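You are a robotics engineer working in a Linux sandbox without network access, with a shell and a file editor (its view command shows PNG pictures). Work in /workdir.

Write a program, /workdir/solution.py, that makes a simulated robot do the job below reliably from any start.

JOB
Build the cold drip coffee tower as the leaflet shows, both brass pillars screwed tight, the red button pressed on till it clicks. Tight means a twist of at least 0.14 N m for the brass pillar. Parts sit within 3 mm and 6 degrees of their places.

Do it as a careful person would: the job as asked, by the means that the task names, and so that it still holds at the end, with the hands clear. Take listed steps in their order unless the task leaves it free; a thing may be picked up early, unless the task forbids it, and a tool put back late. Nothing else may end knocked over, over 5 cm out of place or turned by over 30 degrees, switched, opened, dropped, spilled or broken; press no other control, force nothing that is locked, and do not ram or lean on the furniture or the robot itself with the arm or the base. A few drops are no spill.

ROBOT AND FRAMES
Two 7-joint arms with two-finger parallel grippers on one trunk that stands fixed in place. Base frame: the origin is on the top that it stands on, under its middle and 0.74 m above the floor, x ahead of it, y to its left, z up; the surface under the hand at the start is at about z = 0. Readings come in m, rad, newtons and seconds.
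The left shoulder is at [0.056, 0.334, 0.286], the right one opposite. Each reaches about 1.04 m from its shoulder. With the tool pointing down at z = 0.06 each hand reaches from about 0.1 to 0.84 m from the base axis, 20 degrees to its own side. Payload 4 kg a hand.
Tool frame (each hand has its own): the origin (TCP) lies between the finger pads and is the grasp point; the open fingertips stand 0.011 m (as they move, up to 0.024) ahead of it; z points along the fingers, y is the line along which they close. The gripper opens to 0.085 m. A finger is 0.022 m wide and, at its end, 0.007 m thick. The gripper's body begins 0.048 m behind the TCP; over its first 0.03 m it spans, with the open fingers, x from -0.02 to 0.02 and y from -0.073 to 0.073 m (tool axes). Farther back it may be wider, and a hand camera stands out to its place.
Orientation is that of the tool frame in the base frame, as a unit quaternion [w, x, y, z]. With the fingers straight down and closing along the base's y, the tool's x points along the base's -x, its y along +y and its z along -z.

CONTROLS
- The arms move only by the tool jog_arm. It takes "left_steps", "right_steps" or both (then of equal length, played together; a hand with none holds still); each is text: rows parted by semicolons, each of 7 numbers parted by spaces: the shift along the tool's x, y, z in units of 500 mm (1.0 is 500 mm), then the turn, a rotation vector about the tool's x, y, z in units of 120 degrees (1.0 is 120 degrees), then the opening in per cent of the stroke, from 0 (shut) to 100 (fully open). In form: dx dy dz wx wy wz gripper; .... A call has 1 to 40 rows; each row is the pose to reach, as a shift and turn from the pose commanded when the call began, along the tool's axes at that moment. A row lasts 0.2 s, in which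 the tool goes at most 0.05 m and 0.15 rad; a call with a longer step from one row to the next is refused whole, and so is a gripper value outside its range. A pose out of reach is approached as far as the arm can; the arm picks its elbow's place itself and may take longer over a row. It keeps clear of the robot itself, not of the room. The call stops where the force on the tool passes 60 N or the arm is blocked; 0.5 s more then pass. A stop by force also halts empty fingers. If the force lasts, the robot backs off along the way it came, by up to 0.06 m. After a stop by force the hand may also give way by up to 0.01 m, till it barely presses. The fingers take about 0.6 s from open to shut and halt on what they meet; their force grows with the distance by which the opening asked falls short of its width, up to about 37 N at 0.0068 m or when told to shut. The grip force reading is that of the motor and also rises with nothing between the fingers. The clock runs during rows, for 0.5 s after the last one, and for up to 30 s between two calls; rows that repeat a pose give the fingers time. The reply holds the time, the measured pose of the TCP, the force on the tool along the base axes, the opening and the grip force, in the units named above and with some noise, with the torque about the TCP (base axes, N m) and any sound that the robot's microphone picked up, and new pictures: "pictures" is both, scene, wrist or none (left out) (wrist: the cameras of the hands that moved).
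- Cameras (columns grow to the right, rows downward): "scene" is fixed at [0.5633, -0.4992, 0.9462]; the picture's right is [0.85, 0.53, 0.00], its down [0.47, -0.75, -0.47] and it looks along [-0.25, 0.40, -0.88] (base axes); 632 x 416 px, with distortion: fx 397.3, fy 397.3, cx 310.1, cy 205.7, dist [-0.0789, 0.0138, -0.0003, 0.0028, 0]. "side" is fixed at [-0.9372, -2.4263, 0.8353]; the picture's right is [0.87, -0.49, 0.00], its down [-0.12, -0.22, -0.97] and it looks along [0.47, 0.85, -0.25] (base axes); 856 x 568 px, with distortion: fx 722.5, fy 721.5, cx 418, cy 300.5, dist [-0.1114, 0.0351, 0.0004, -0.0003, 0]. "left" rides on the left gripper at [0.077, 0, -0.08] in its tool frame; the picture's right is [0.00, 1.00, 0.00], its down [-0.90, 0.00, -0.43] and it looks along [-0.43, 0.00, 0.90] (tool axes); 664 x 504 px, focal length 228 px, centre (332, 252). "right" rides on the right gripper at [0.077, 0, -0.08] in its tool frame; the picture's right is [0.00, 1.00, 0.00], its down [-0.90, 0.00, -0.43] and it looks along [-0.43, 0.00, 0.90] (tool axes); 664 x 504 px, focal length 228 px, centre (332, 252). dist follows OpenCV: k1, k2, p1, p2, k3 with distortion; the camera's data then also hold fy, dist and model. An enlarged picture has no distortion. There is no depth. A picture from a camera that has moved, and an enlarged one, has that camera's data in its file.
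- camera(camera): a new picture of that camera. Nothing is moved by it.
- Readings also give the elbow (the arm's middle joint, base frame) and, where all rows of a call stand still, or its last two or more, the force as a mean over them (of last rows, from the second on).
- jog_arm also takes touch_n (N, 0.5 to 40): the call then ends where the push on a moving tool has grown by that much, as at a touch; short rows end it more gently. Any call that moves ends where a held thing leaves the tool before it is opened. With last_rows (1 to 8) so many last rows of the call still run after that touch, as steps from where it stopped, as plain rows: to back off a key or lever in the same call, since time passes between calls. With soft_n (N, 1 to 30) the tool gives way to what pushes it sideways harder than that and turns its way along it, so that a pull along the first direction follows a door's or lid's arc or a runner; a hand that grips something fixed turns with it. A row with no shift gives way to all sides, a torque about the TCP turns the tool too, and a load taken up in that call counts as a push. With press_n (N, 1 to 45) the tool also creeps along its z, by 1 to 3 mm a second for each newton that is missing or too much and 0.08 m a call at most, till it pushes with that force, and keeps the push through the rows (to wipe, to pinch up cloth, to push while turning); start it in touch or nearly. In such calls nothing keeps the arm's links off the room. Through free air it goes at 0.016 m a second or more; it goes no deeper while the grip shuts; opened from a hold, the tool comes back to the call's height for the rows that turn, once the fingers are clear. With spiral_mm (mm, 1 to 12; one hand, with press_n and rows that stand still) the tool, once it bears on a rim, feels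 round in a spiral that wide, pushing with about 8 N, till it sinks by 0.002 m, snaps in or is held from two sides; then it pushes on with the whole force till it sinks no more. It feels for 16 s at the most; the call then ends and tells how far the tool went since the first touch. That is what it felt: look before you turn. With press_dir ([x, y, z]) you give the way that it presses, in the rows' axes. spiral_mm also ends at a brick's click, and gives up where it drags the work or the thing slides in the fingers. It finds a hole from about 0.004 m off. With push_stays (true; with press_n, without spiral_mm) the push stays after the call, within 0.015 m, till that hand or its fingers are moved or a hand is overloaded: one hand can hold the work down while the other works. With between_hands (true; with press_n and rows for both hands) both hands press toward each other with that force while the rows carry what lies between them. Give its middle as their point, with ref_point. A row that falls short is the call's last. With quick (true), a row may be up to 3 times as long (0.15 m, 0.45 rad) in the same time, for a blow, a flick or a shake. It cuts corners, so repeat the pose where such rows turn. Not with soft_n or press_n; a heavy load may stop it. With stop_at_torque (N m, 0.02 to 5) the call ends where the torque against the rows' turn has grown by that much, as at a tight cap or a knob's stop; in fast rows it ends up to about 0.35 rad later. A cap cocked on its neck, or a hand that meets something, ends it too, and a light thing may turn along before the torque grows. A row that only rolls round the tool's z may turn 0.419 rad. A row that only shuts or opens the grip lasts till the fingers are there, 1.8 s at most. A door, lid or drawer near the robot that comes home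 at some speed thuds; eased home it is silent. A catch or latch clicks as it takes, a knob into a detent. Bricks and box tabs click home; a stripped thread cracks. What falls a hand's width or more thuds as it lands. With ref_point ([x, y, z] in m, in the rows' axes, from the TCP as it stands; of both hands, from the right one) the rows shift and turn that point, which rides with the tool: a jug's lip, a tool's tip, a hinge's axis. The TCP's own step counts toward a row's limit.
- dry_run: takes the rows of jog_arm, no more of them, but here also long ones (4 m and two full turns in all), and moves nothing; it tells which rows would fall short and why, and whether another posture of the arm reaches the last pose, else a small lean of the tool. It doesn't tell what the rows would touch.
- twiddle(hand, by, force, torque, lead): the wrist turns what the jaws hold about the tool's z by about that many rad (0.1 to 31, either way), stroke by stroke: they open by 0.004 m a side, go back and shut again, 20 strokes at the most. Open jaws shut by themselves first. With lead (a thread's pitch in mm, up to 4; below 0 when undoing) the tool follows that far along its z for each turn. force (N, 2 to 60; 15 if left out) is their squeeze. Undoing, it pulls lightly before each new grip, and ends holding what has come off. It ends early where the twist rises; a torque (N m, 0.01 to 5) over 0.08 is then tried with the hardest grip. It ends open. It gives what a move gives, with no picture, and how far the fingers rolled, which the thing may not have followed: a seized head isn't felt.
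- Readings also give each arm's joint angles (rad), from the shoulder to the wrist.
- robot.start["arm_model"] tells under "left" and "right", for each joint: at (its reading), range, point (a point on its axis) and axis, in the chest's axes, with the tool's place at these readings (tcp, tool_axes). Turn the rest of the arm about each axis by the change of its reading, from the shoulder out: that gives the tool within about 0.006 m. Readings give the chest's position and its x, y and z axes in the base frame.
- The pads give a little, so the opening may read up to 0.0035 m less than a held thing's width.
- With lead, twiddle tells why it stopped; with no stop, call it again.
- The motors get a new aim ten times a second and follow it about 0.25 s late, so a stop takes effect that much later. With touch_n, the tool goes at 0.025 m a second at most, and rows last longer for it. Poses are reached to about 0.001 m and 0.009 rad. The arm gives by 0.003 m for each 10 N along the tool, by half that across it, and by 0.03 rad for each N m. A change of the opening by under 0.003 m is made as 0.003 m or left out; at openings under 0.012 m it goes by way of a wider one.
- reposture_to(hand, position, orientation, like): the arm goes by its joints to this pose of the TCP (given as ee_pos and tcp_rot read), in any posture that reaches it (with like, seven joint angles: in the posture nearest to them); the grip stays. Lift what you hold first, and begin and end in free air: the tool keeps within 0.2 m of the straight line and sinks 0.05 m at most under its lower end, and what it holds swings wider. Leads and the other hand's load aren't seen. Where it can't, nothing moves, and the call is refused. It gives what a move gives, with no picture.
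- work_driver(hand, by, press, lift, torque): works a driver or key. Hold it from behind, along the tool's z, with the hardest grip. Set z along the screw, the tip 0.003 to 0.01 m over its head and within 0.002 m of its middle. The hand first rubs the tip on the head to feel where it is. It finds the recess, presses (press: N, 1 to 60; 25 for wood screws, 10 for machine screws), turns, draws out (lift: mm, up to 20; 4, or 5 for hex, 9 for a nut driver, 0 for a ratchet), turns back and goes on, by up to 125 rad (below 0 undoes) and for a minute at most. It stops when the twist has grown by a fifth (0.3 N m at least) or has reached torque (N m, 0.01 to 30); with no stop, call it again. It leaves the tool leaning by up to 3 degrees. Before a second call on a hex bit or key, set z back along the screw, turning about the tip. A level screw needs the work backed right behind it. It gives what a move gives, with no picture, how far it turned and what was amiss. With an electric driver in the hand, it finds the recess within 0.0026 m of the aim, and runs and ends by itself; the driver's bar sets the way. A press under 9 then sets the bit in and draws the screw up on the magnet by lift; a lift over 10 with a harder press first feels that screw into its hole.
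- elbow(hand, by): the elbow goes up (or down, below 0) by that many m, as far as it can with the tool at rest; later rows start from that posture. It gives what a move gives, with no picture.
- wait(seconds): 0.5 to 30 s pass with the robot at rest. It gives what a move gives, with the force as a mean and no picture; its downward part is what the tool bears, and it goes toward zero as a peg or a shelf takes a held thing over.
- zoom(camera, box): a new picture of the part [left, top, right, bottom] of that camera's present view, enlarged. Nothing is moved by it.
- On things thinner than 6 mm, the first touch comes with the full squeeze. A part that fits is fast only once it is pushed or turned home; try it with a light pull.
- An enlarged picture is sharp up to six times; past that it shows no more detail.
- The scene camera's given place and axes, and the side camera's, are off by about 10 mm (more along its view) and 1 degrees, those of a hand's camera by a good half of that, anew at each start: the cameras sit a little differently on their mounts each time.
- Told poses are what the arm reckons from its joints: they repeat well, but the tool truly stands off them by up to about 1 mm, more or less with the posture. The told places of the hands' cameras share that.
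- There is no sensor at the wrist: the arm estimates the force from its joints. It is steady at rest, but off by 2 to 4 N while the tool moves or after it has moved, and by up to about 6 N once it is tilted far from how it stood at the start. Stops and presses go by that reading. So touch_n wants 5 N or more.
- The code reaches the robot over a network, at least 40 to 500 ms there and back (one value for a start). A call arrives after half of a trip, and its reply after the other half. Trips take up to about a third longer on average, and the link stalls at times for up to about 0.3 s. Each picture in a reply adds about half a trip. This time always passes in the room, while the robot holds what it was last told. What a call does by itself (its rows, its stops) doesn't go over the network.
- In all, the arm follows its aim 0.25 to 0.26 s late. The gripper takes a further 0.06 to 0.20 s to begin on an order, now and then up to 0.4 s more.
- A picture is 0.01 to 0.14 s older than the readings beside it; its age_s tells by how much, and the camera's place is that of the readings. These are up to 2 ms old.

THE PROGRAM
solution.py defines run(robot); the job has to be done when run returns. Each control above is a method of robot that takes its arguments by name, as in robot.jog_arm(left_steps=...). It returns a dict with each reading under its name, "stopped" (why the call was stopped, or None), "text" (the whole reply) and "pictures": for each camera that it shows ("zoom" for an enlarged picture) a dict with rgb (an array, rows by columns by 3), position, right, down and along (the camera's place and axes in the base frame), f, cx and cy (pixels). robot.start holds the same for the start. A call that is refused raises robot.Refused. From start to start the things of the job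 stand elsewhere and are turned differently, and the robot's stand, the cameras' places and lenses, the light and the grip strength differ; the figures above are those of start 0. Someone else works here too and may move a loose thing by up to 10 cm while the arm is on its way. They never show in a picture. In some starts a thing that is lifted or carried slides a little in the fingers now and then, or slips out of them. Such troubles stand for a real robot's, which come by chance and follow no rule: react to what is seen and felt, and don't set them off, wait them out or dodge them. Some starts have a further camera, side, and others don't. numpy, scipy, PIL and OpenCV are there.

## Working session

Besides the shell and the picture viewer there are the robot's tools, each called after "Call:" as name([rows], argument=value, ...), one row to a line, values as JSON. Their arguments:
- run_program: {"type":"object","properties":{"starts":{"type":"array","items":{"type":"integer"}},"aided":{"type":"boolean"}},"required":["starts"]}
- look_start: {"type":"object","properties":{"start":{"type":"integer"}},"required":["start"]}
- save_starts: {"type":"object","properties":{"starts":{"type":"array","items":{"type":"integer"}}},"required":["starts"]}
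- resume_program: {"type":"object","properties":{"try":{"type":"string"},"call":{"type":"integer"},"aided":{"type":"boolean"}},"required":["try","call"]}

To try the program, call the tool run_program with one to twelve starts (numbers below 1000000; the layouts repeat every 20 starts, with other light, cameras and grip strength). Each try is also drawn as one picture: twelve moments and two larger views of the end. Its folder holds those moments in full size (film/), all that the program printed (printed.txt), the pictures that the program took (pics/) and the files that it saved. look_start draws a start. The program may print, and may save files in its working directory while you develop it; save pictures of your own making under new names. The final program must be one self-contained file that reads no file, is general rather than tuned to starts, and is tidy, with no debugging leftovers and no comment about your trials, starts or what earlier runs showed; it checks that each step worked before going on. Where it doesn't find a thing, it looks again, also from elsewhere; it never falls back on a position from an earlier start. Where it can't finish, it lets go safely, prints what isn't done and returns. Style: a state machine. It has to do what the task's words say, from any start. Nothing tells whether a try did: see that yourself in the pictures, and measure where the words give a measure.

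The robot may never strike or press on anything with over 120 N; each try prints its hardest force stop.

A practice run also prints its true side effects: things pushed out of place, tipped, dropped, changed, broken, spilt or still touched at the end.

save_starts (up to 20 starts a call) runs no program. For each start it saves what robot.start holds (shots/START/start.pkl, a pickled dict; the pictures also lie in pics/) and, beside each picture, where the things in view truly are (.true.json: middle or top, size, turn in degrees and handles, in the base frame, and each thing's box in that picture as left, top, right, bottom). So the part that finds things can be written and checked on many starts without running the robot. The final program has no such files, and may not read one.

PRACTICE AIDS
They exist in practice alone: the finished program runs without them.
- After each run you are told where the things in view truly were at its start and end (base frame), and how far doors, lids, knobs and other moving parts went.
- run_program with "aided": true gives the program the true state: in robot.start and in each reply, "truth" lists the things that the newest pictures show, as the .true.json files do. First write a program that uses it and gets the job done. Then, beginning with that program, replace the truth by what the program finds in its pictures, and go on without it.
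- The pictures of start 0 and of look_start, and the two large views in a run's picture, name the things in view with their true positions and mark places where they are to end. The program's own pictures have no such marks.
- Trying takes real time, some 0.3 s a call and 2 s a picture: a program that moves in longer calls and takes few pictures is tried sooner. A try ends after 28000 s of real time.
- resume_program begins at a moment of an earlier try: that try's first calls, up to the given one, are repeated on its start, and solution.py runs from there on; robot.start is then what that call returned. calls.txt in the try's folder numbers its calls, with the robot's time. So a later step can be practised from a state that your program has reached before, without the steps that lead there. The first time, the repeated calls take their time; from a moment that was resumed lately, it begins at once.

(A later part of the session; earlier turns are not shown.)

```bash
cd /workdir && cat src/d_vision.py src/e_fit.py src/f_search.py
```

```text
# -------------------------------------------------------------------- vision

FAR = 9.0
HAND_CAMERA = Pose((0.077, 0, -0.08), Rotation.from_matrix(
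    np.array([[0, 1, 0], [-0.9026, 0, -0.4305], [-0.4305, 0, 0.9026]]).T).as_matrix())

# Edges of one half of the open gripper, in mm along the tool's axes: start, end, dark side, samples.
GRIPPER_EDGES = (
    ((-10.63, 42.65, 1.7), (-10.63, 42.65, -24.4), (0, 1, 0), 14),
    ((-10.63, 42.85, -26.38), (-10.63, 44.45, -26.38), (0, 0, 1), 2),
    ((11.43, 43.97, 4.7), (11.43, 43.97, -24.8), (0, -1, 0), 12),
    ((11.43, 49.13, -5.3), (11.43, 49.13, -24.8), (0, 1, 0), 10),
    ((10.29, 43.65, 8.7), (10.29, 44.65, 8.7), (0, 0, -1), 3),
    ((10.65, 8.86, -48.54), (10.65, 14.33, -48.54), (0, 0, -1), 6),
    ((10.65, 6.68, -48.86), (10.65, 1.18, -50.34), (0, 0, -1), 5),
    ((10.65, 15.33, -48.94), (10.65, 15.33, -50.54), (0, -1, 0), 3),
)


def sample(image, uv, interpolation=cv2.INTER_LINEAR):
    """The image's values at the pixel places uv (rows by columns by 2)."""
    return cv2.remap(image, (uv - 0.5).astype(np.float32), None, interpolation, borderMode=cv2.BORDER_REPLICATE)


class View:
    """A picture of a hand's camera, with the camera's true place and the hand that is in its way."""

    def __init__(self, picture, mount=None, opening=FULL_OPENING, gain=1.0, robot_blocks=()):
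        axes = np.array([picture["right"], picture["down"], picture["along"]], float).T
        self.told = Pose(picture["position"], Rotation.from_matrix(axes).as_matrix())
        self.tool = self.told * HAND_CAMERA.inverse()
        self.camera = self.told * (mount or Pose())
        self.f = float(picture["f"])
        self.centre = np.array([picture["cx"], picture["cy"]], float)
        self.rgb = np.asarray(picture["rgb"]).astype(np.float32) * np.float32(gain)
        self.size = np.array(self.rgb.shape[1::-1])
        self.free = self.depth_before([*map(self.tool.apply, gripper_blocks(opening)), *robot_blocks])
        red, green, blue = cv2.split(np.log(self.rgb + 25))
        tones = cv2.merge([(red + green + blue) / 3, 0.9 * (red - green), 0.6 * (green - blue)])
        self.tones = cv2.GaussianBlur(tones, (0, 0), 0.8)
        slope = norm(self.tones[::4, 2::4] - self.tones[::4, :-2:4]) / 2
        self.grain = float(np.percentile(slope, 40)) + 0.001
        self._tensors = {}

    def project(self, points):
        local = self.camera.local(points)
        return self.centre + self.f * local[..., :2] / np.maximum(local[..., 2:], 1e-3)

    def ray(self, uv):
        flat = (np.asarray(uv, float) - self.centre) / self.f
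        return np.concatenate([flat, np.ones(flat.shape[:-1] + (1,))], axis=-1) @ self.camera.R.T

    def pixel_size(self, point):
        return max(self.camera.local(point)[2], 0.03) / self.f

    def shows(self, uv, border=3):
        return np.all((uv > border) & (uv < self.size - border), axis=-1)

    def hides(self, points):
        """Which of the points lie behind the robot."""
        uv = np.clip(self.project(points), 0, self.size - 1).astype(int)
        return self.camera.local(points)[..., 2] > self.free[uv[..., 1], uv[..., 0]]

    def depth_before(self, blocks):
        """For each pixel, how far the camera sees before one of the convex blocks is in the way."""
        depth = np.full(self.rgb.shape[:2], FAR, np.float32)
        nearest = [float(self.camera.local(corners)[:, 2].min()) for corners in blocks]
        for i in np.argsort(nearest)[::-1]:
            corners = blocks[i][self.camera.local(blocks[i])[:, 2] > 0.01]
            if len(corners) > 2:
                hull = cv2.convexHull(np.clip(self.project(corners), -20000, 20000).astype(np.int32))
                cv2.fillConvexPoly(depth, hull, nearest[i])
        return depth

    def masked(self, thing):
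        """The same view, with all left out that lies behind the thing."""
        view = copy.copy(self)
        view.free = np.minimum(self.free, self.depth_before([thing.pose.apply(thing.shape.points)]))
        return view

    def shifted(self, shift):
        view = copy.copy(self)
        view.camera = self.camera.moved(shift)
        return view

    def edge_tensor(self, blur):
        """Per pixel the strength (0 to 1) and doubled direction of the edge there."""
        blur = round(max(blur, 0.5) * 2) / 2
        if blur not in self._tensors:
            self._tensors[blur] = edge_tensor(cv2.GaussianBlur(self.tones, (0, 0), blur),
                                              (2.5 * self.grain / blur + 0.012) / np.hypot(blur, 1))
        return self._tensors[blur]


def edge_tensor(tones, floor):
    gx = cv2.Sobel(tones, cv2.CV_32F, 1, 0, scale=1 / 8)
    gy = cv2.Sobel(tones, cv2.CV_32F, 0, 1, scale=1 / 8)
    total = np.ones((1, 3), np.float32)
    xx, yy, xy = (cv2.transform(a * b, total) for a, b in ((gx, gx), (gy, gy), (gx, gy)))
    power = xx + yy + 1e-12
    strength = np.sqrt(power)
    gain = strength / (strength + np.float32(floor)) / power
    return cv2.merge([(xx - yy) * gain, 2 * xy * gain])


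def likeness(tones, colour):
    """How near (0 to 1) the tones come to a colour."""
    shade, sheen, stray = np.float32(colour)
    offset, run = (tones - shade) / stray, (sheen - shade) / stray
    offset -= np.clip(offset @ run / (run @ run), 0, 1)[..., None] * run
    return np.exp(-0.5 * np.sum(offset ** 2, axis=-1))


def edge_response(tensor, uv, normals):
    """How plainly (-1 to 1) edges with these normals show at the places uv."""
    x, y = normals.T
    return np.sum(sample(tensor, uv) * np.stack([x * x - y * y, 2 * x * y], axis=1), axis=-1)


def image_normals(view, points, tangents):
    uv = view.project(points)
    along = unit(view.project(points + 1e-4 * tangents) - uv)
    return uv, np.stack([-along[:, 1], along[:, 0]], axis=1)


def find_edges(view, uv, normals, reach, brightening=False):
    """For each place, how far along its normal the likeliest edge lies (pixels), and how plain it is."""
    step = 0.5 if reach < 8 else 1.0
    offsets = np.arange(-np.ceil(reach) - 3, np.ceil(reach) + 3.01, step)
    across = normals[:, None, ::-1] * [-1, 1]
    line = uv[:, None] + offsets[:, None] * normals[:, None]
    profile = sum(sample(view.tones, line + k * across, cv2.INTER_CUBIC) for k in (-1.5, 0, 1.5)) / 3
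    span = int(round(1 / step))
    slope = (profile[:, 2 * span:] - profile[:, :-2 * span]) / 2
    slope = np.maximum(slope[:, :, 0], 0) if brightening else norm(slope)
    offsets = offsets[span:-span][1:-1]
    before, here, after = slope[:, :-2], slope[:, 1:-1], slope[:, 2:]
    plain = here ** 2 / (here ** 2 + (2.5 * view.grain) ** 2)
    merit = ((here >= before) & (here > after)) * plain * here ** 0.35 * np.exp(-(offsets / reach) ** 2)
    best = np.argmax(merit, axis=1)[:, None]
    a, b, c, plain, merit = (np.take_along_axis(v, best, 1)[:, 0] for v in (before, here, after, plain, merit))
    found = offsets[best[:, 0]] + step * np.clip(0.5 * (a - c) / np.minimum(a - 2 * b + c, -1e-9), -1, 1)
    return found, plain * (merit > 0) * (np.abs(found) < 1.5 * reach)


def edge_jacobian(view, points, normals, pivot):
    """How the points move along their image normals with a shift, and a turn about the pivot."""
    local = view.camera.local(points)
    inward = -np.sum(normals * local[:, :2], axis=1) / local[:, 2]
    pull = (np.column_stack([normals, inward]) * view.f / local[:, 2:]) @ view.camera.R.T
    return np.hstack([pull, np.cross(points - pivot, pull)])


def calibrate(views):
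    """The camera's offset from its told place, from pictures that show the hand's own open fingers."""
    rows = [(np.array(a) + t * np.subtract(b, a), np.subtract(b, a), dark)
            for a, b, dark, count in GRIPPER_EDGES for t in np.linspace(0, 1, count)]
    half = np.array(rows, float) * MM
    points, tangents, dark = np.concatenate([half, half * [1, -1, 1]]).transpose(1, 0, 2)

    def outline(view, mount):
        view.camera = view.told * mount
        placed = view.tool.apply(points)
        uv, normals = image_normals(view, placed, unit(tangents) @ view.tool.R.T)
        darker = view.project(view.tool.apply(points + 0.1 * dark)) - uv
        return placed, uv, -normals * np.sign(np.sum(darker * normals, axis=1))[:, None]

    steps = np.arange(-18, 18.1, 1.2) * MM
    shifts = np.stack(np.meshgrid(steps, steps, steps), axis=-1).reshape(-1, 3)
    score = 0
    for view in views:
        placed, _, normals = outline(view, Pose())
        light = cv2.GaussianBlur(view.tones[:, :, 0].copy(), (0, 0), 0.011 * view.f)
        slope = cv2.merge([cv2.Sobel(light, cv2.CV_32F, 1, 0), cv2.Sobel(light, cv2.CV_32F, 0, 1)])
        uv = view.project(placed - (shifts @ view.told.R.T)[:, None])
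        score += view.f * np.sum(np.sum(sample(slope, uv) * normals, axis=2) * view.shows(uv, 0), axis=1)
    mount = Pose(shifts[np.argmax(score)])
    for reach in (5, 4, 3, 2, 1.5, 1.2, 1, 1, 1):
        stiffness = np.diag([0, 0, 0] + [(reach / np.radians(1.5)) ** 2] * 3)
        A, b, fitting = stiffness + np.eye(6), stiffness @ np.append(np.zeros(3), -turn_vector(mount.R)), []
        for view in views:
            placed, uv, normals = outline(view, mount)
            pixels = reach * view.f / 228
            found, plain = find_edges(view, uv, normals, pixels, brightening=True)
            weight = plain * view.shows(uv) / (1 + (found / (0.3 * pixels)) ** 2) / 0.3 ** 2
            J = -edge_jacobian(view, placed, normals, view.camera.p) @ np.kron(np.eye(2), view.told.R)
            A, b = A + J.T @ (J * weight[:, None]), b + J.T @ (weight * found)
            fitting.append(np.mean((np.abs(found) < 0.004 * view.f) & (plain > 0.3)))
        change = np.linalg.solve(A, b)
        mount = Pose(mount.p + change[:3], turn(change[3:]) @ mount.R)
    return mount, float(np.mean(fitting))


def white_balance(view):
    """The gains of red, green and blue that give the table's wood its known colour."""
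    table = ground_grid((0.05, -0.5), (0.62, 0.5), 0.01).reshape(-1, 3)
    table = table[view.shows(view.project(table)) & ~view.hides(table)]
    rgb = sample(view.rgb, view.project(table)[None])[0] + 1
    warmth = np.log(rgb[:, 0] / rgb[:, 2])
    return np.array([140, 105, 75]) / np.median(rgb[warmth > np.mean(np.percentile(warmth, [15, 90]))], axis=0)


# ------------------------------------------------------------- fitting shapes

class Thing:
    """A shape at a pose."""

    def __init__(self, kind, pose):
        self.kind, self.shape, self.pose = kind, SHAPES[kind], pose

    @property
    def middle(self):
        return self.pose.apply(self.shape.middle)

    def at(self, pose):
        return Thing(self.kind, pose)

    def covers(self, points, eye):
        """Which of the points this thing hides from the eye."""
        rays, middle = eye - points, self.middle - points
        along = np.clip(np.sum(middle * rays, axis=1) / np.sum(rays * rays, axis=1), 0, 1)
        near = norm(middle - along[:, None] * rays) < self.shape.size
        if near.any():
            near[near] = self.shape.blocks(self.pose.local(points[near]), self.pose.local(eye))
        return near


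def in_sight(view, points, others):
    """For each point: 1 in plain sight, less behind glass, 0 where it is hidden or out of the picture."""
    sight = 1.0 * (view.shows(view.project(points)) & ~view.hides(points))
    for other in others:
        sight[other.covers(points, view.camera.p)] *= 0.2 * other.shape.clear
    return sight


def seen_edges(view, thing, others=(), focus=None):
    """The thing's edges that the view should show, in the thing's frame: points, tangents, weights.

    A focus is a point of the thing and a radius; edges beyond it are left out.
    """
    points, tangents, outward, weights = thing.shape.edges(thing.pose.local(view.camera.p))
    weights = weights * in_sight(view, thing.pose.apply(points + 0.3 * MM * outward), others)
    if focus:
        weights = weights * (norm(points - focus[0]) < focus[1])
    return points[weights > 0], tangents[weights > 0], weights[weights > 0]


def snap(thing, views, leeway, others, focus):
    """The shift (in units of the leeway) at which the thing's edges show best, and the step of that search."""
    spans = np.maximum(norm(leeway[:3, :3].T), 1e-9)
    step = max(spans.max() / 5, 0.4 * MM)
    grid = np.meshgrid(*[np.arange(-int(2.2 * span / step), int(2.2 * span / step) + 1) * step / span for span in spans])
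    grid = np.stack(grid, axis=-1).reshape(-1, 3)
    score = -0.008 * np.sum(grid ** 2, axis=1)
    for view in views:
        points, tangents, weights = (some(rows, 150) for rows in seen_edges(view, thing, others, focus))
        if len(points) > 3:
            points = thing.pose.apply(points)
            normals = image_normals(view, points, tangents @ thing.pose.R.T)[1]
            tensor = view.edge_tensor(max(1, 0.5 * step / view.pixel_size(points[0])))
            uv = view.project(points + (grid @ leeway[:3, :3].T)[:, None])
            score += edge_response(tensor, uv, normals) @ weights / (weights.sum() + 10)
    return grid[np.argmax(score)], step


def fit(thing, views, leeway, others=(), focus=None):
    """The thing, moved so that its edges lie on those of the pictures.

    The leeway's columns are the moves (shift, then turn about its middle) that its pose is likely off by.
    """
    def placed(amounts):
        change = leeway @ amounts
        return thing.at(thing.pose.turned(change[3:], thing.middle).moved(change[:3]))

    shift, step = snap(thing, views, leeway, others, focus)
    moved = np.append(shift, np.zeros(3))
    pixels = [view.pixel_size(thing.middle) for view in views]
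    finest = max(1.3 * min(pixels), 0.3 * MM)
    widest = max(1.5 * step, thing.shape.size * norm(leeway[3:].T).max(), finest)
    for width in np.append(np.geomspace(widest, finest, 4), finest):
        A, b, now = np.eye(6), -moved, placed(moved)
        for view, pixel in zip(views, pixels):
            points, tangents, weights = seen_edges(view, now, others, focus)
            if len(points) < 4:
                continue
            points, span = now.pose.apply(points), max(width / pixel, 1.3)
            uv, normals = image_normals(view, points, tangents @ now.pose.R.T)
            found, plain = find_edges(view, uv, normals, span)
            J = edge_jacobian(view, points, normals, now.middle) @ leeway
            noise, change = np.hypot(0.5 * span, 0.3 * MM / pixel), np.zeros(6)
            for _ in range(3):
                trust = weights * plain / (1 + ((found - J @ change) / (0.4 * span)) ** 2) / noise ** 2
                here = J.T @ (J * trust[:, None]), J.T @ (trust * found)
                change = np.linalg.solve(np.eye(6) + here[0], here[1] - moved)
            A, b = A + here[0], b + here[1]
        moved = moved + np.linalg.solve(A, b)
    return placed(moved)


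def leeway_of(shift, tilt=0.0, spin=0.0, axes=np.eye(3)):
    """The leeway of a pose: shifts (m) along the axes, turns (rad) about the first two and the third."""
    return np.kron(np.eye(2), axes) * np.concatenate([np.broadcast_to(shift, 3), np.broadcast_to(tilt, 2), [spin]])


# ------------------------------------------------------------ finding things

SUPPORTS = ("mat", "socket", "ring")
ROBOT_FEET = np.array([(0.06, 0.33), (0, 0), (0.06, -0.33)])


def nearest_views(views, thing, count):
    """The views that show the thing largest."""
    views = [view for view in views if view.camera.local(thing.middle)[2] > 0.03 and view.shows(
        view.project(thing.middle), -thing.shape.size / view.pixel_size(thing.middle))]
    return sorted(views, key=lambda view: norm(view.camera.p - thing.middle) / view.f
                  * (1 + view.hides(thing.middle) + ~view.shows(view.project(thing.middle))))[:count]


def merit(edges, colour, seen):
    return edges * np.sqrt(np.clip(colour / 0.6, 0, 1)) * np.minimum(seen / 0.55, 1)


def evidence(thing, views, others=(), focus=None):
    """How surely (0 to 1) the views show the thing where it is thought to be, by its edges and colour."""
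    edges, colours, seen = 0.0, [], [1e-6]
    for view in views:
        eye = thing.pose.local(view.camera.p)
        points, _, _, weights = thing.shape.edges(eye)
        whole = weights[norm(points - focus[0]) < focus[1]].sum() if focus else weights.sum()
        points, tangents, weights = seen_edges(view, thing, others, focus)
        if len(points) > 3:
            uv, normals = image_normals(view, thing.pose.apply(points), tangents @ thing.pose.R.T)
            tensor = view.edge_tensor(max(1, 0.3 * MM / view.pixel_size(thing.middle)))
            edges += edge_response(tensor, uv[None], normals)[0] @ weights / whole
            seen.append(weights.sum() / whole)
        skin = thing.pose.apply(thing.shape.skin(eye))
        skin = skin[in_sight(view, skin, others) > 0.5]
        if len(skin):
            colours.extend(likeness(sample(view.tones, view.project(skin)[None])[0], COLOURS[thing.kind]))
    return merit(edges / sum(seen), np.mean(colours or [0.3]), max(seen))


class Search:
    """Looks in some views for a thing of one kind, among the things that are known already."""

    def __init__(self, kind, views, others, level=None):
        self.kind, self.shape, self.views, self.others, self.level = kind, SHAPES[kind], views, others, level
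        self.step = float(np.clip(0.1 * self.shape.radius + 0.0015, 0.002, 0.012))
        blocks = [other.pose.apply(cloud) for other in others if other.kind not in SUPPORTS
                  for cloud in other.shape.clouds]
        self.maps = {}
        for view in views:
            unexplained = np.float32((view.free == FAR) & (view.depth_before(blocks) == FAR))
            unexplained = cv2.erode(unexplained, np.ones((5, 5)))
            unexplained[[0, -1]], unexplained[:, [0, -1]] = 0, 0
            self.maps[view] = cv2.merge([unexplained, unexplained * likeness(view.tones, COLOURS[kind])])

    def best(self, low, high, fallen=False):
        """The likeliest thing between two corners of the table, and its evidence."""
        found = [self.near(guess, fallen) for guess in self._guesses(low, high, fallen)]
        return max((each for each in found if self._vacant(each[0].middle)), key=lambda each: each[1], default=(None, 0))

    def _attitudes(self, fallen, tilted):
        """The ways in which the thing may be turned."""
        if not self.shape.round:
            spins = np.radians([-3, 0, 3] if self.kind in ("leaflet", "mat") else np.arange(0, 180, 7.5))
            return [turn(UP * spin) @ turn(-EY * np.pi / 3 * (self.kind == "leaflet")) for spin in spins]
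        tilts = [(0.0, 1)] + [(np.radians(16), 8)] * bool(tilted and self.shape.radius > 0.02)
        if fallen:
            tilts += [(tilt, 1 + int(np.sin(tilt) * 450 * self.shape.size + 8 * (tilt < 3)))
                      for tilt in self.shape.fallen_tilts()]
        return [turn(heading(angle) * tilt) for tilt, count in tilts for angle in 2 * np.pi * np.arange(count) / count]

    def _guesses(self, low, high, fallen):
        """The few places where a coarse scan makes the thing likeliest."""
        grid = ground_grid(low, high, self.step)
        colour = np.zeros(grid.shape[:2] + (2,), np.float32)
        for view in self.views:
            for height in (0.2, 0.6):
                colour += sample(self.maps[view], view.project(grid + UP * ((self.level or 0.006) + height * self.shape.height)))
        colour = cv2.blur(colour[:, :, 1] / (colour[:, :, 0] + 0.5), (3, 3))
        likely = (cv2.dilate(np.uint8(colour > 0.15), np.ones((7, 7))) > 0) & self._vacant(grid)
        scored = []
        for i, j in np.ndindex(*-(-np.array(likely.shape) // 16)):
            tile = np.s_[16 * i:16 * i + 16, 16 * j:16 * j + 16]
            if likely[tile].any():
                scored += [self._scan(axes, grid[tile][likely[tile]], self.step, 3)
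                           for axes in self._attitudes(fallen, False)]
        guesses = []
        for thing, _ in sorted(scored, key=lambda each: -each[1]):
            if len(guesses) < 4 and all(norm(thing.middle - other.middle) > 4 * self.step for other in guesses):
                guesses.append(thing)
        return guesses

    def near(self, guess, fallen=False):
        """The guess after a finer scan and a fit, and its evidence."""
        near = ground_grid((-3 * self.step,) * 2, (3 * self.step,) * 2, self.step / 2).reshape(-1, 3)
        attitudes = self._attitudes(fallen, True) if self.shape.round else [
            turn(UP * spin) @ guess.pose.R for spin in np.radians([-4, -2, 0, 2, 4])]
        scored = [self._scan(axes, near + guess.middle * [1, 1, 0], self.step / 2, 4) for axes in attitudes]
        found = []
        for thing, score in sorted(scored, key=lambda each: -each[1] - 0.05 * (each[0].pose.tilt < 0.01))[:2]:
            views, plain = nearest_views(self.views, thing, 4), thing.pose.tilt < 0.01 or not self.shape.round
            leeway = leeway_of([self.step / 2, self.step / 2, 0.001 if plain else 0.003], 0.1 * (not plain),
                               0.03 * (not self.shape.round))
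            thing = fit(thing, views, leeway, self.others)
            found.append((thing, evidence(thing, views, self.others) - 0.03 * (not plain)))
        return max(found, key=lambda each: each[1])

    def _scan(self, axes, places, step, view_count):
        """The best of the places (of its middle, seen from above) for the thing turned that way, and its merit."""
        thing = Thing(self.kind, Pose(-axes @ self.shape.middle, axes))
        level = self.level or support_height(self.others, places, self.kind)[:, None]
        shifts = places + UP * (level - thing.pose.apply(self.shape.points)[:, 2].min())
        centre = shifts.mean(axis=0)
        edges, seen, colour = 0.0, [np.full(len(shifts), 1e-6)], np.zeros((len(shifts), 2))
        for view in nearest_views(self.views, thing.at(thing.pose.moved(centre)), view_count):
            eye = thing.pose.local(view.camera.p - centre)
            points, tangents, _, weights = (some(rows, 90) for rows in self.shape.edges(eye))
            points, skin = thing.pose.apply(points), thing.pose.apply(some(self.shape.skin(eye), 20))
            normals = image_normals(view, points + centre, tangents @ axes.T)[1]
            uv = view.project(np.concatenate([points, skin]) + shifts[:, None])
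            shown = sample(self.maps[view], uv)
            weights = shown[:, :len(points), 0] * weights / weights.sum()
            tensor = view.edge_tensor(max(1, 0.5 * step / view.pixel_size(centre)))
            edges += np.sum(edge_response(tensor, uv[:, :len(points)], normals) * weights, axis=1)
            seen.append(weights.sum(axis=1))
            colour += shown[:, len(points):].sum(axis=1)
        merits = merit(edges / sum(seen), colour[:, 1] / (colour[:, 0] + 1), np.max(seen, axis=0))
        return thing.at(thing.pose.moved(shifts[np.argmax(merits)])), merits.max()

    def _vacant(self, places):
        """Whether the thing's middle can be at each of the places, for all the other things."""
        vacant = np.all(norm(places[..., None, :2] - ROBOT_FEET) > 0.055, axis=-1) | (self.kind in ("leaflet", "mat"))
        for other in self.others:
            if other.kind == self.kind or other.kind not in SUPPORTS and other.pose.tilt < 0.5:
                vacant &= other.shape.outside(other.pose.local(places)) > min(0.3 * self.shape.radius, 0.02)
        return vacant


def support_height(things, places, kind):
    """The height at which a thing of that kind rests at each of the places."""
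    height = np.zeros(len(places))
    for mat in things:
        if mat.kind == "mat" != kind:
            on_it = np.all(np.abs(mat.pose.local(places))[:, :2] < mat.shape.bodies[0].half[:2], axis=1)
            height[on_it] = mat.shape.height + 0.008 * (kind in ("coaster", "deck"))
    return height


def table_bounds(views):
    """The corners of the wooden top."""
    grid = ground_grid((-0.06, -0.8), (0.9, 0.9), 0.01)
    wooden, seen = np.zeros((2,) + grid.shape[:2])
    for view in views:
        uv = view.project(grid)
        shown = view.shows(uv) & ~view.hides(grid)
        wooden, seen = wooden + shown * likeness(sample(view.tones, uv), WOOD), seen + shown
    wooden = cv2.morphologyEx(np.uint8(wooden > 0.35 * seen + 0.01), cv2.MORPH_OPEN, np.ones((3, 3))) > 0
    x, y = grid[wooden.sum(axis=1) > 10, 0, 0], grid[0, wooden.sum(axis=0) > 10, 1]
    return np.array([x.min(), y.min()]), np.array([x.max(), y.max()])
```

```bash
cd /workdir && cat src/g_arm.py src/h_room.py src/i_steps.py src/j_scene.py
```

```text
# ---------------------------------------------------------------------- arms

ROW_SHIFT, ROW_TURN, ROWS_A_CALL = 0.045, 0.14, 40
PICTURE = np.array([664.0, 504.0])
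LINK_RADIUS = 0.055
TRUNK = np.array([(0, 0, 0.03), (0.04, 0, 0.085), (-0.07, 0, 0.085)] + [(-0.03 * i, 0, 0.1 + 0.1 * i) for i in range(6)])


class Trouble(Exception):
    """Something did not go as it was meant to."""


class Slip(Trouble):
    """The held thing has left the fingers."""


def link_balls(joints):
    """Middles of balls along the upper arm and the forearm, for the joints' points of one or more postures."""
    shares = np.linspace(0, 1, 8)[:, None]
    return np.concatenate([joints[..., a, None, :] * (1 - shares) + joints[..., b, None, :] * shares
                           for a, b in ((1, 3), (3, 5))], axis=-2)


class Arm:
    """One arm with its hand and camera: what it reads, what it holds and how it is moved."""

    def __init__(self, robot, side):
        start = robot.start
        self.robot, self.side, self.outward = robot, side, EY if side == "left" else -EY
        self.chain = Chain(start["arm_model"][side], Pose(start["chest position"], np.transpose(start["chest axes"])))
        self.column = self.chain.shoulder * [1, 1, 0] + UP * np.linspace(0, self.chain.shoulder[2], 8)[:, None]
        self.other, self.load, self.mount, self.gain = None, None, Pose(), 1.0
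        self.take_in(start)
        self.aim, self.asked = self.pose, FULL_OPENING

    def take_in(self, reply):
        reading = {key[len(self.side) + 1:]: value for key, value in reply.items() if key.startswith(self.side)}
        w, x, y, z = reading["tcp_rot"]
        self.pose = Pose(reading["ee_pos"], Rotation.from_quat([x, y, z, w]).as_matrix())
        self.posture, self.opening = np.array(reading["joint angles"]), reading["grip_width"]
        self.force = np.array(reading.get("mean force", reading["wrist_force"]))
        self.told = reply["text"]

    @property
    def held(self):
        """The load, where it is in the room."""
        return self.load.at(self.pose * self.load.pose)

    @property
    def joints(self):
        return self.chain.forward(self.posture[None])[0][0]

    def line(self, start, end, step=ROW_SHIFT, posture=None):
        """Poses along a straight move; from a given posture, the hand turns the way that its wrist has room."""
        swings = [shortest_turn(-UP, pose.axis) for pose in (start, end)]
        first, last = (Pose(R=swing.T @ pose.R @ POINTING_DOWN).yaw for swing, pose in zip(swings, (start, end)))
        swing, change, spin = turn_vector(swings[0]), np.subtract(*map(turn_vector, swings[::-1])), wrap(last - first)
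        if posture is not None:
            a, b = (pose.p - self.chain.hand * pose.axis - self.chain.shoulder for pose in (start, end))
            sense = -self.outward[1]
            wrist = posture[6] + sense * (spin - np.arctan2(b[1], b[0]) + np.arctan2(a[1], a[0]))
            spin += sense * (wrap(wrist) - wrist)
        count = int(max(norm(end.p - start.p) / step, (norm(change) + abs(spin)) / ROW_TURN)) + 1
        return [Pose(start.p + share * (end.p - start.p), turn(swing + share * change) @ tool_axes(first + share * spin))
                for share in np.arange(1, count + 1) / count]

    def jog(self, poses, opening=None, **options):
        """Goes through the poses, a row each. Returns why the robot stopped before their end, if it did."""
        self.asked = self.asked if opening is None else float(np.clip(opening, 0, FULL_OPENING))
        for i in range(0, len(poses), ROWS_A_CALL):
            start, part = self.aim, poses[i:i + ROWS_A_CALL]
            rows = [(*start.local(pose.p) / 0.5, *turn_vector(start.R.T @ pose.R) / np.radians(120),
                     100 * self.asked / FULL_OPENING) for pose in part]
            steps = ";".join(" ".join(f"{number:.6f}" for number in row) for row in rows)
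            stop = self.command(self.robot.jog_arm, **{f"{self.side}_steps": steps}, **options)
            if stop and "row's line" in stop:
                self.aim = min(part, key=lambda pose: norm(pose.p - self.pose.p))
                along = unit(part[-1].p - start.p)
                self.aim = self.aim.moved(along * (along @ (self.pose.p - self.aim.p)))
            if stop or "press_n" in options:
                return stop
            if norm(self.pose.p - part[-1].p) > 0.008 or norm(turn_vector(self.pose.R.T @ part[-1].R)) > 0.06:
                return "it fell short"
            self.aim = part[-1]
        return None

    def command(self, control, **arguments):
        """Calls one of the robot's controls and goes on from where that leaves the hand."""
        reply = control(**arguments)
        self.take_in(reply)
        self.aim = self.pose
        if self.load and "left the tool" in (reply["stopped"] or ""):
            raise Slip(f"the {self.load.kind} slipped out of the fingers")
        return reply["stopped"]

    def travel(self, poses, opening=None, **options):
        """Goes through the poses in free air."""
        stop = self.jog(poses, opening, **options)
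        if stop:
            raise Trouble(f"the {self.side} arm stopped: {stop}")

    def go(self, goal, opening=None, step=ROW_SHIFT, **options):
        self.travel(self.line(self.aim, goal, step), opening, **options)

    def settle(self, goal, step=0.02, **options):
        """Goes to a pose nearby, and corrects what the arm then misses it by."""
        self.go(goal, step=step, **options)
        for _ in range(2):
            off, turned = norm((goal.p - self.pose.p)[:2]), norm(turn_vector(self.pose.R.T @ goal.R))
            if off < 0.6 * MM and turned < 0.007:
                break
            self.aim = Pose(self.pose.p, self.aim.R if turned < 0.007 else self.pose.R)
            self.go(goal)

    def grip(self, opening):
        self.jog([self.aim], opening)

    def raise_elbow(self):
        self.take_in(self.robot.elbow(hand=self.side, by=0.2))

    def blocks(self):
        """Convex blocks that cover the arm, without its hand."""
        ball = 0.9 * LINK_RADIUS * unit(np.array(list(np.ndindex(3, 3, 3))) - 1.0)
        return [middle + ball for middle in (*self.column, *link_balls(self.joints))]

    def calibrate_camera(self):
        """Learns where the camera sits and how it renders colours. The hand has to be open."""
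        pictures = [self.picture(), self.picture(PICTURE * [0.5, 0.75], 2)]
        self.mount, _ = calibrate([View(picture, opening=self.opening) for picture in pictures])
        self.gain = white_balance(View(pictures[0], self.mount, self.opening))

    def picture(self, middle=PICTURE / 2, times=1):
        if times <= 1:
            return self.robot.camera(camera=self.side)["pictures"][self.side]
        half = PICTURE / 2 / times
        middle = np.clip(middle, half, PICTURE - half)
        box = [float(edge) for edge in (*(middle - half), *(middle + half))]
        return self.robot.zoom(camera=self.side, box=box)["pictures"]["zoom"]

    def look(self, point=None, radius=None):
        """A new view: the whole one, or an enlarged one of a ball round a point."""
        if point is None:
            picture = self.picture()
        else:
            seen = (self.pose * HAND_CAMERA * self.mount).local(point)
            depth = max(seen[2], 0.03)
            picture = self.picture(PICTURE / 2 + 228 * seen[:2] / depth, min(6, 1.1 * depth ** 2 / norm(seen) / radius))
        other_hand = self.other.pose.apply(box_corners(*hand_boxes(self.other.opening)))
        trunk = TRUNK[:, None] + box_corners(np.zeros((1, 3)), np.full((1, 3), 0.045))
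        return View(picture, self.mount, self.opening, self.gain, [*self.blocks(), *self.other.blocks(), *other_hand, *trunk])


# ------------------------------------------------------------------ planning

TRAVEL_HEIGHT = 0.13
TRAVEL_GAP = 0.015


class Room:
    """All that one arm has to keep clear of, and the ways between it."""

    def __init__(self, arm, things, walls):
        self.arm, self.things, self.walls = arm, things, walls
        other = arm.other
        hand = other.pose.apply([(0, -0.035, -0.01), (0, 0.035, -0.01), (0, -0.04, -0.06), (0, 0.04, -0.06),
                                 (0.06, 0, -0.11), (0.03, 0, -0.16), (0, 0, -0.11), (0, 0, -0.21), (0, 0, -0.26)])
        self.balls = np.concatenate([TRUNK, other.column, link_balls(other.joints), hand])
        solid = [thing.pose.apply(thing.shape.points) for thing in things if thing.kind != "mat"]
        balls = np.concatenate([self.balls, arm.column])
        self.points = np.concatenate([balls, *solid])
        self.radii = LINK_RADIUS * (np.arange(len(self.points)) < len(balls))
        self.tree = cKDTree(np.concatenate([[(0, 0, -1)], *solid]))

    def gap(self, pose, opening, load=None, spared=0):
        """How far the hand at a pose, and its load, keep from all things but the table and the mats."""
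        middles, halves = hand_boxes(opening)
        near = norm(self.points - pose.apply((0.02, 0, -0.13))) < 0.27
        points, radii = pose.local(self.points[near]), self.radii[near]
        beyond = np.abs(points[:, None] - middles) - halves
        gaps = (norm(np.maximum(beyond, 0)) + np.minimum(beyond.max(axis=2), 0)).min(axis=1, initial=1)
        if load:
            points = load.pose.local(points)
            gaps = np.minimum(gaps, np.maximum(load.shape.outside(points),
                                               np.abs(points[:, 2] - load.shape.height / 2) - load.shape.height / 2))
        corners = pose.apply(box_corners(middles, halves))
        return min((gaps - radii).min(initial=0.1), (self.walls - corners[..., :2]).min())

    def headroom(self, pose, opening):
        """How far the hand at a pose keeps above the table and the mats."""
        corners = pose.apply(box_corners(*hand_boxes(opening)).reshape(-1, 3))
        return (corners[:, 2] - support_height(self.things, corners, "hand")).min()

    def follows(self, posture, poses):
        """The posture in which the arm ends if it can go through the poses with room to spare, else None."""
        postures = self.arm.chain.follow(posture, poses)
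        if postures is None:
            return None
        margins = self.arm.chain.margin(postures)
        links = link_balls(self.arm.chain.forward(postures)[0])[:, 2:].reshape(-1, 3)
        gap = min(self.tree.query(links)[0].min(), (self.walls - links[:, :2]).min(), links[:, 2].min(),
                  norm(links[:, None] - self.balls).min() - LINK_RADIUS) - LINK_RADIUS
        free = margins.min() > min(0.06, self.arm.chain.margin(posture) - 0.01) and margins[-1] > 0.06
        return postures[-1] if free and gap > 0.025 else None

    def route(self, goal, opening, onward=()):
        """The rows of a free way to a pose, from which the arm can go on to the onward poses; or None."""
        arm, start = self.arm, self.arm.aim
        least = min(TRAVEL_GAP, *(self.gap(pose, opening, arm.load) - MM for pose in (start, goal)))
        hang = max(0.025, start.p[2] - arm.held.pose.apply(arm.load.shape.points)[:, 2].min() if arm.load else 0)
        hub = 0.36 * EX + 0.22 * arm.outward
        for height in np.arange(TRAVEL_HEIGHT + hang, 0.46, 0.05):
            first, last = (pose.lifted(max(0, height - pose.p[2])) for pose in (start, goal))
            for middle in ([], [Pose(hub + UP * max(first.p[2], last.p[2]), first.R)]):
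                rows = self._rows([start, first, *middle, last, goal], onward)
                if rows and all(self.gap(pose, opening, arm.load) > least for pose in rows):
                    return rows
        return None

    def _rows(self, corners, onward):
        """The rows from corner to corner, if the arm can follow them."""
        rows, posture, corners = [], self.arm.posture, [*corners, *onward]
        for i, (start, end) in enumerate(zip(corners, corners[1:])):
            if norm(end.p - start.p) + norm(end.R - start.R).sum() < 1e-6:
                continue
            leg = self.arm.line(start, end, 0.04, posture)
            posture = self.follows(posture, leg)
            if posture is None:
                return None
            if i < len(corners) - len(onward) - 1:
                rows += [*leg, end]
        return rows[:-1] or [corners[0]]


# ------------------------------------------------------------ leaflet's steps

class Grip(NamedTuple):
    """How a part is taken, in mm: the finger tips' height on it, its width there, and how much less is asked."""
    tips: float
    width: float
    squeeze: float = 8


GRIPS = {
    "coaster": Grip(3.5, 58), "carafe": Grip(16, 56), "collar": Grip(6, 46, 5), "deck": Grip(-2, 60),
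    "pillar": Grip(30, 18), "chamber": Grip(26, 42), "filter": Grip(36, 12, 12), "spreader": Grip(6, 46),
    "finial": Grip(4, 18), "seat": Grip(28, 19.6), "rod": Grip(40, 5.2), "tank": Grip(16, 58),
    "lid": Grip(12, 19.6), "button": Grip(4, 16),
}


class Mate(NamedTuple):
    """The spot that takes a part: on what an earlier step built, where on that (mm) and how far round it to look."""
    step: str
    x: float
    z: float
    radius: float

    @property
    def focus(self):
        return np.array([self.x, 0, self.z]) * MM, self.radius * MM


class Step(NamedTuple):
    """A part, its mates, how far below them it ends (mm) and over how much of that way it is guided."""
    name: str
    kind: str
    mates: tuple
    depth: float
    guided: float


STUDS = Mate("base", -SPAN, 121, 24), Mate("base", SPAN, 121, 24)
PINS = Mate("first pillar", 0, 87, 24), Mate("second pillar", 0, 87, 24)
STEPS = (
    Step("coaster", "coaster", (Mate("base", 0, 20.3, 38),), 2.3, 2.3),
    Step("carafe", "carafe", (Mate("coaster", 0, 9, 32),), 2.8, 2.8),
    Step("collar", "collar", (Mate("carafe", 0, 56, 26),), 6, 6),
    Step("lower deck", "deck", STUDS, 21, 21),
    Step("first pillar", "pillar", STUDS[:1], 13, 13),
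    Step("second pillar", "pillar", STUDS[1:], 13, 13),
    Step("chamber", "chamber", (Mate("lower deck", 0, 8, 45),), 14, 14),
    Step("filter", "filter", (Mate("chamber", 0, 52, 26),), 48, 48),
    Step("spreader", "spreader", (Mate("chamber", 0, 52, 26),), 6, 6),
    Step("upper deck", "deck", PINS, 20.2, 20.2),
    Step("first finial", "finial", PINS[:1], 12.2, 12.2),
    Step("second finial", "finial", PINS[1:], 12.2, 12.2),
    Step("seat", "seat", (Mate("upper deck", 0, 8, 45),), 22.2, 10.2),
    Step("rod", "rod", (Mate("seat", 0, 40, 18),), 27, 27),
    Step("tank", "tank", (Mate("seat", 0, 40, 32),), 13.8, 13.8),
    Step("lid", "lid", (Mate("tank", 0, 46, 33),), 7, 7),
    Step("button", "button", (Mate("rod", 0, 85, 12),), 10, 10),
)


def hold_on(kind, spin, lean):
    """The tool's pose in the frame of a part that it grips, spun about the part's axis and leaning from it."""
    grip, axes = GRIPS[kind], tool_axes(spin, lean)
    tips = np.array([np.clip(lean / 0.5, -1, 1) * 7 * MM, 0, finger_reach(grip.width * MM)])
    return Pose(UP * (grip.tips + 4.5 * abs(np.sin(lean))) * MM - axes @ tips, axes)


def spins_of(kind):
    return np.radians(np.arange(0, 360, 10 if SHAPES[kind].round else 180))


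# ----------------------------------------------------------------- the table

SURE, LIKELY = 0.4, 0.25
SEARCH_ORDER = ("leaflet mat mat base deck deck coaster tank collar chamber spreader seat pillar pillar filter "
                "finial finial button lid stand carafe ring").split()


class Scene:
    """What is known of the table: the things that stay, the loose parts and the tower as far as it is built."""

    def __init__(self):
        self.fixed, self.loose, self.tower = [], [], {}
        self.low, self.high = np.array([-0.06, -0.6]), np.array([0.66, 0.62])

    def things(self, *without):
        return [thing for thing in (*self.fixed, *self.loose, *self.tower.values()) if thing not in without]

    def room(self, arm, *without):
        return Room(arm, self.things(*without), self.high + 0.01)

    def add(self, thing):
        if thing.kind == "stand":
            self.fixed.append(Thing("socket", thing.pose))
            self.loose.append(Thing("rod", thing.pose))
        elif thing.kind == "base":
            self.tower["base"] = thing
        else:
            (self.loose if thing.kind in GRIPS else self.fixed).append(thing)

    def around(self, place, radius):
        """The corners of the piece of table round a place."""
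        return np.maximum(place[:2] - radius, self.low), np.minimum(place[:2] + radius, self.high)

    @property
    def platform(self):
        """The highest board of the tower."""
        return [thing for thing in self.tower.values() if not thing.shape.round][-1]

    @property
    def top(self):
        return max(thing.pose.p[2] + thing.shape.height for thing in self.tower.values())

    def move_tower(self, thing, pose):
        """Takes the whole tower along with one of its parts, which was seen at a new pose."""
        change = pose * thing.pose.inverse()
        for part in self.tower.values():
            part.pose = change * part.pose

    def spots(self, step):
        """Where the step's mates are."""
        return [self.tower[mate.step].pose.apply(mate.focus[0]) for mate in step.mates]

    def seated(self, step, spots):
        """The pose in which the step's part ends."""
        yaw = np.arctan2(*(spots[-1] - spots[0])[1::-1])
        return upright(np.mean(spots, axis=0) - UP * step.depth * MM, yaw)
```

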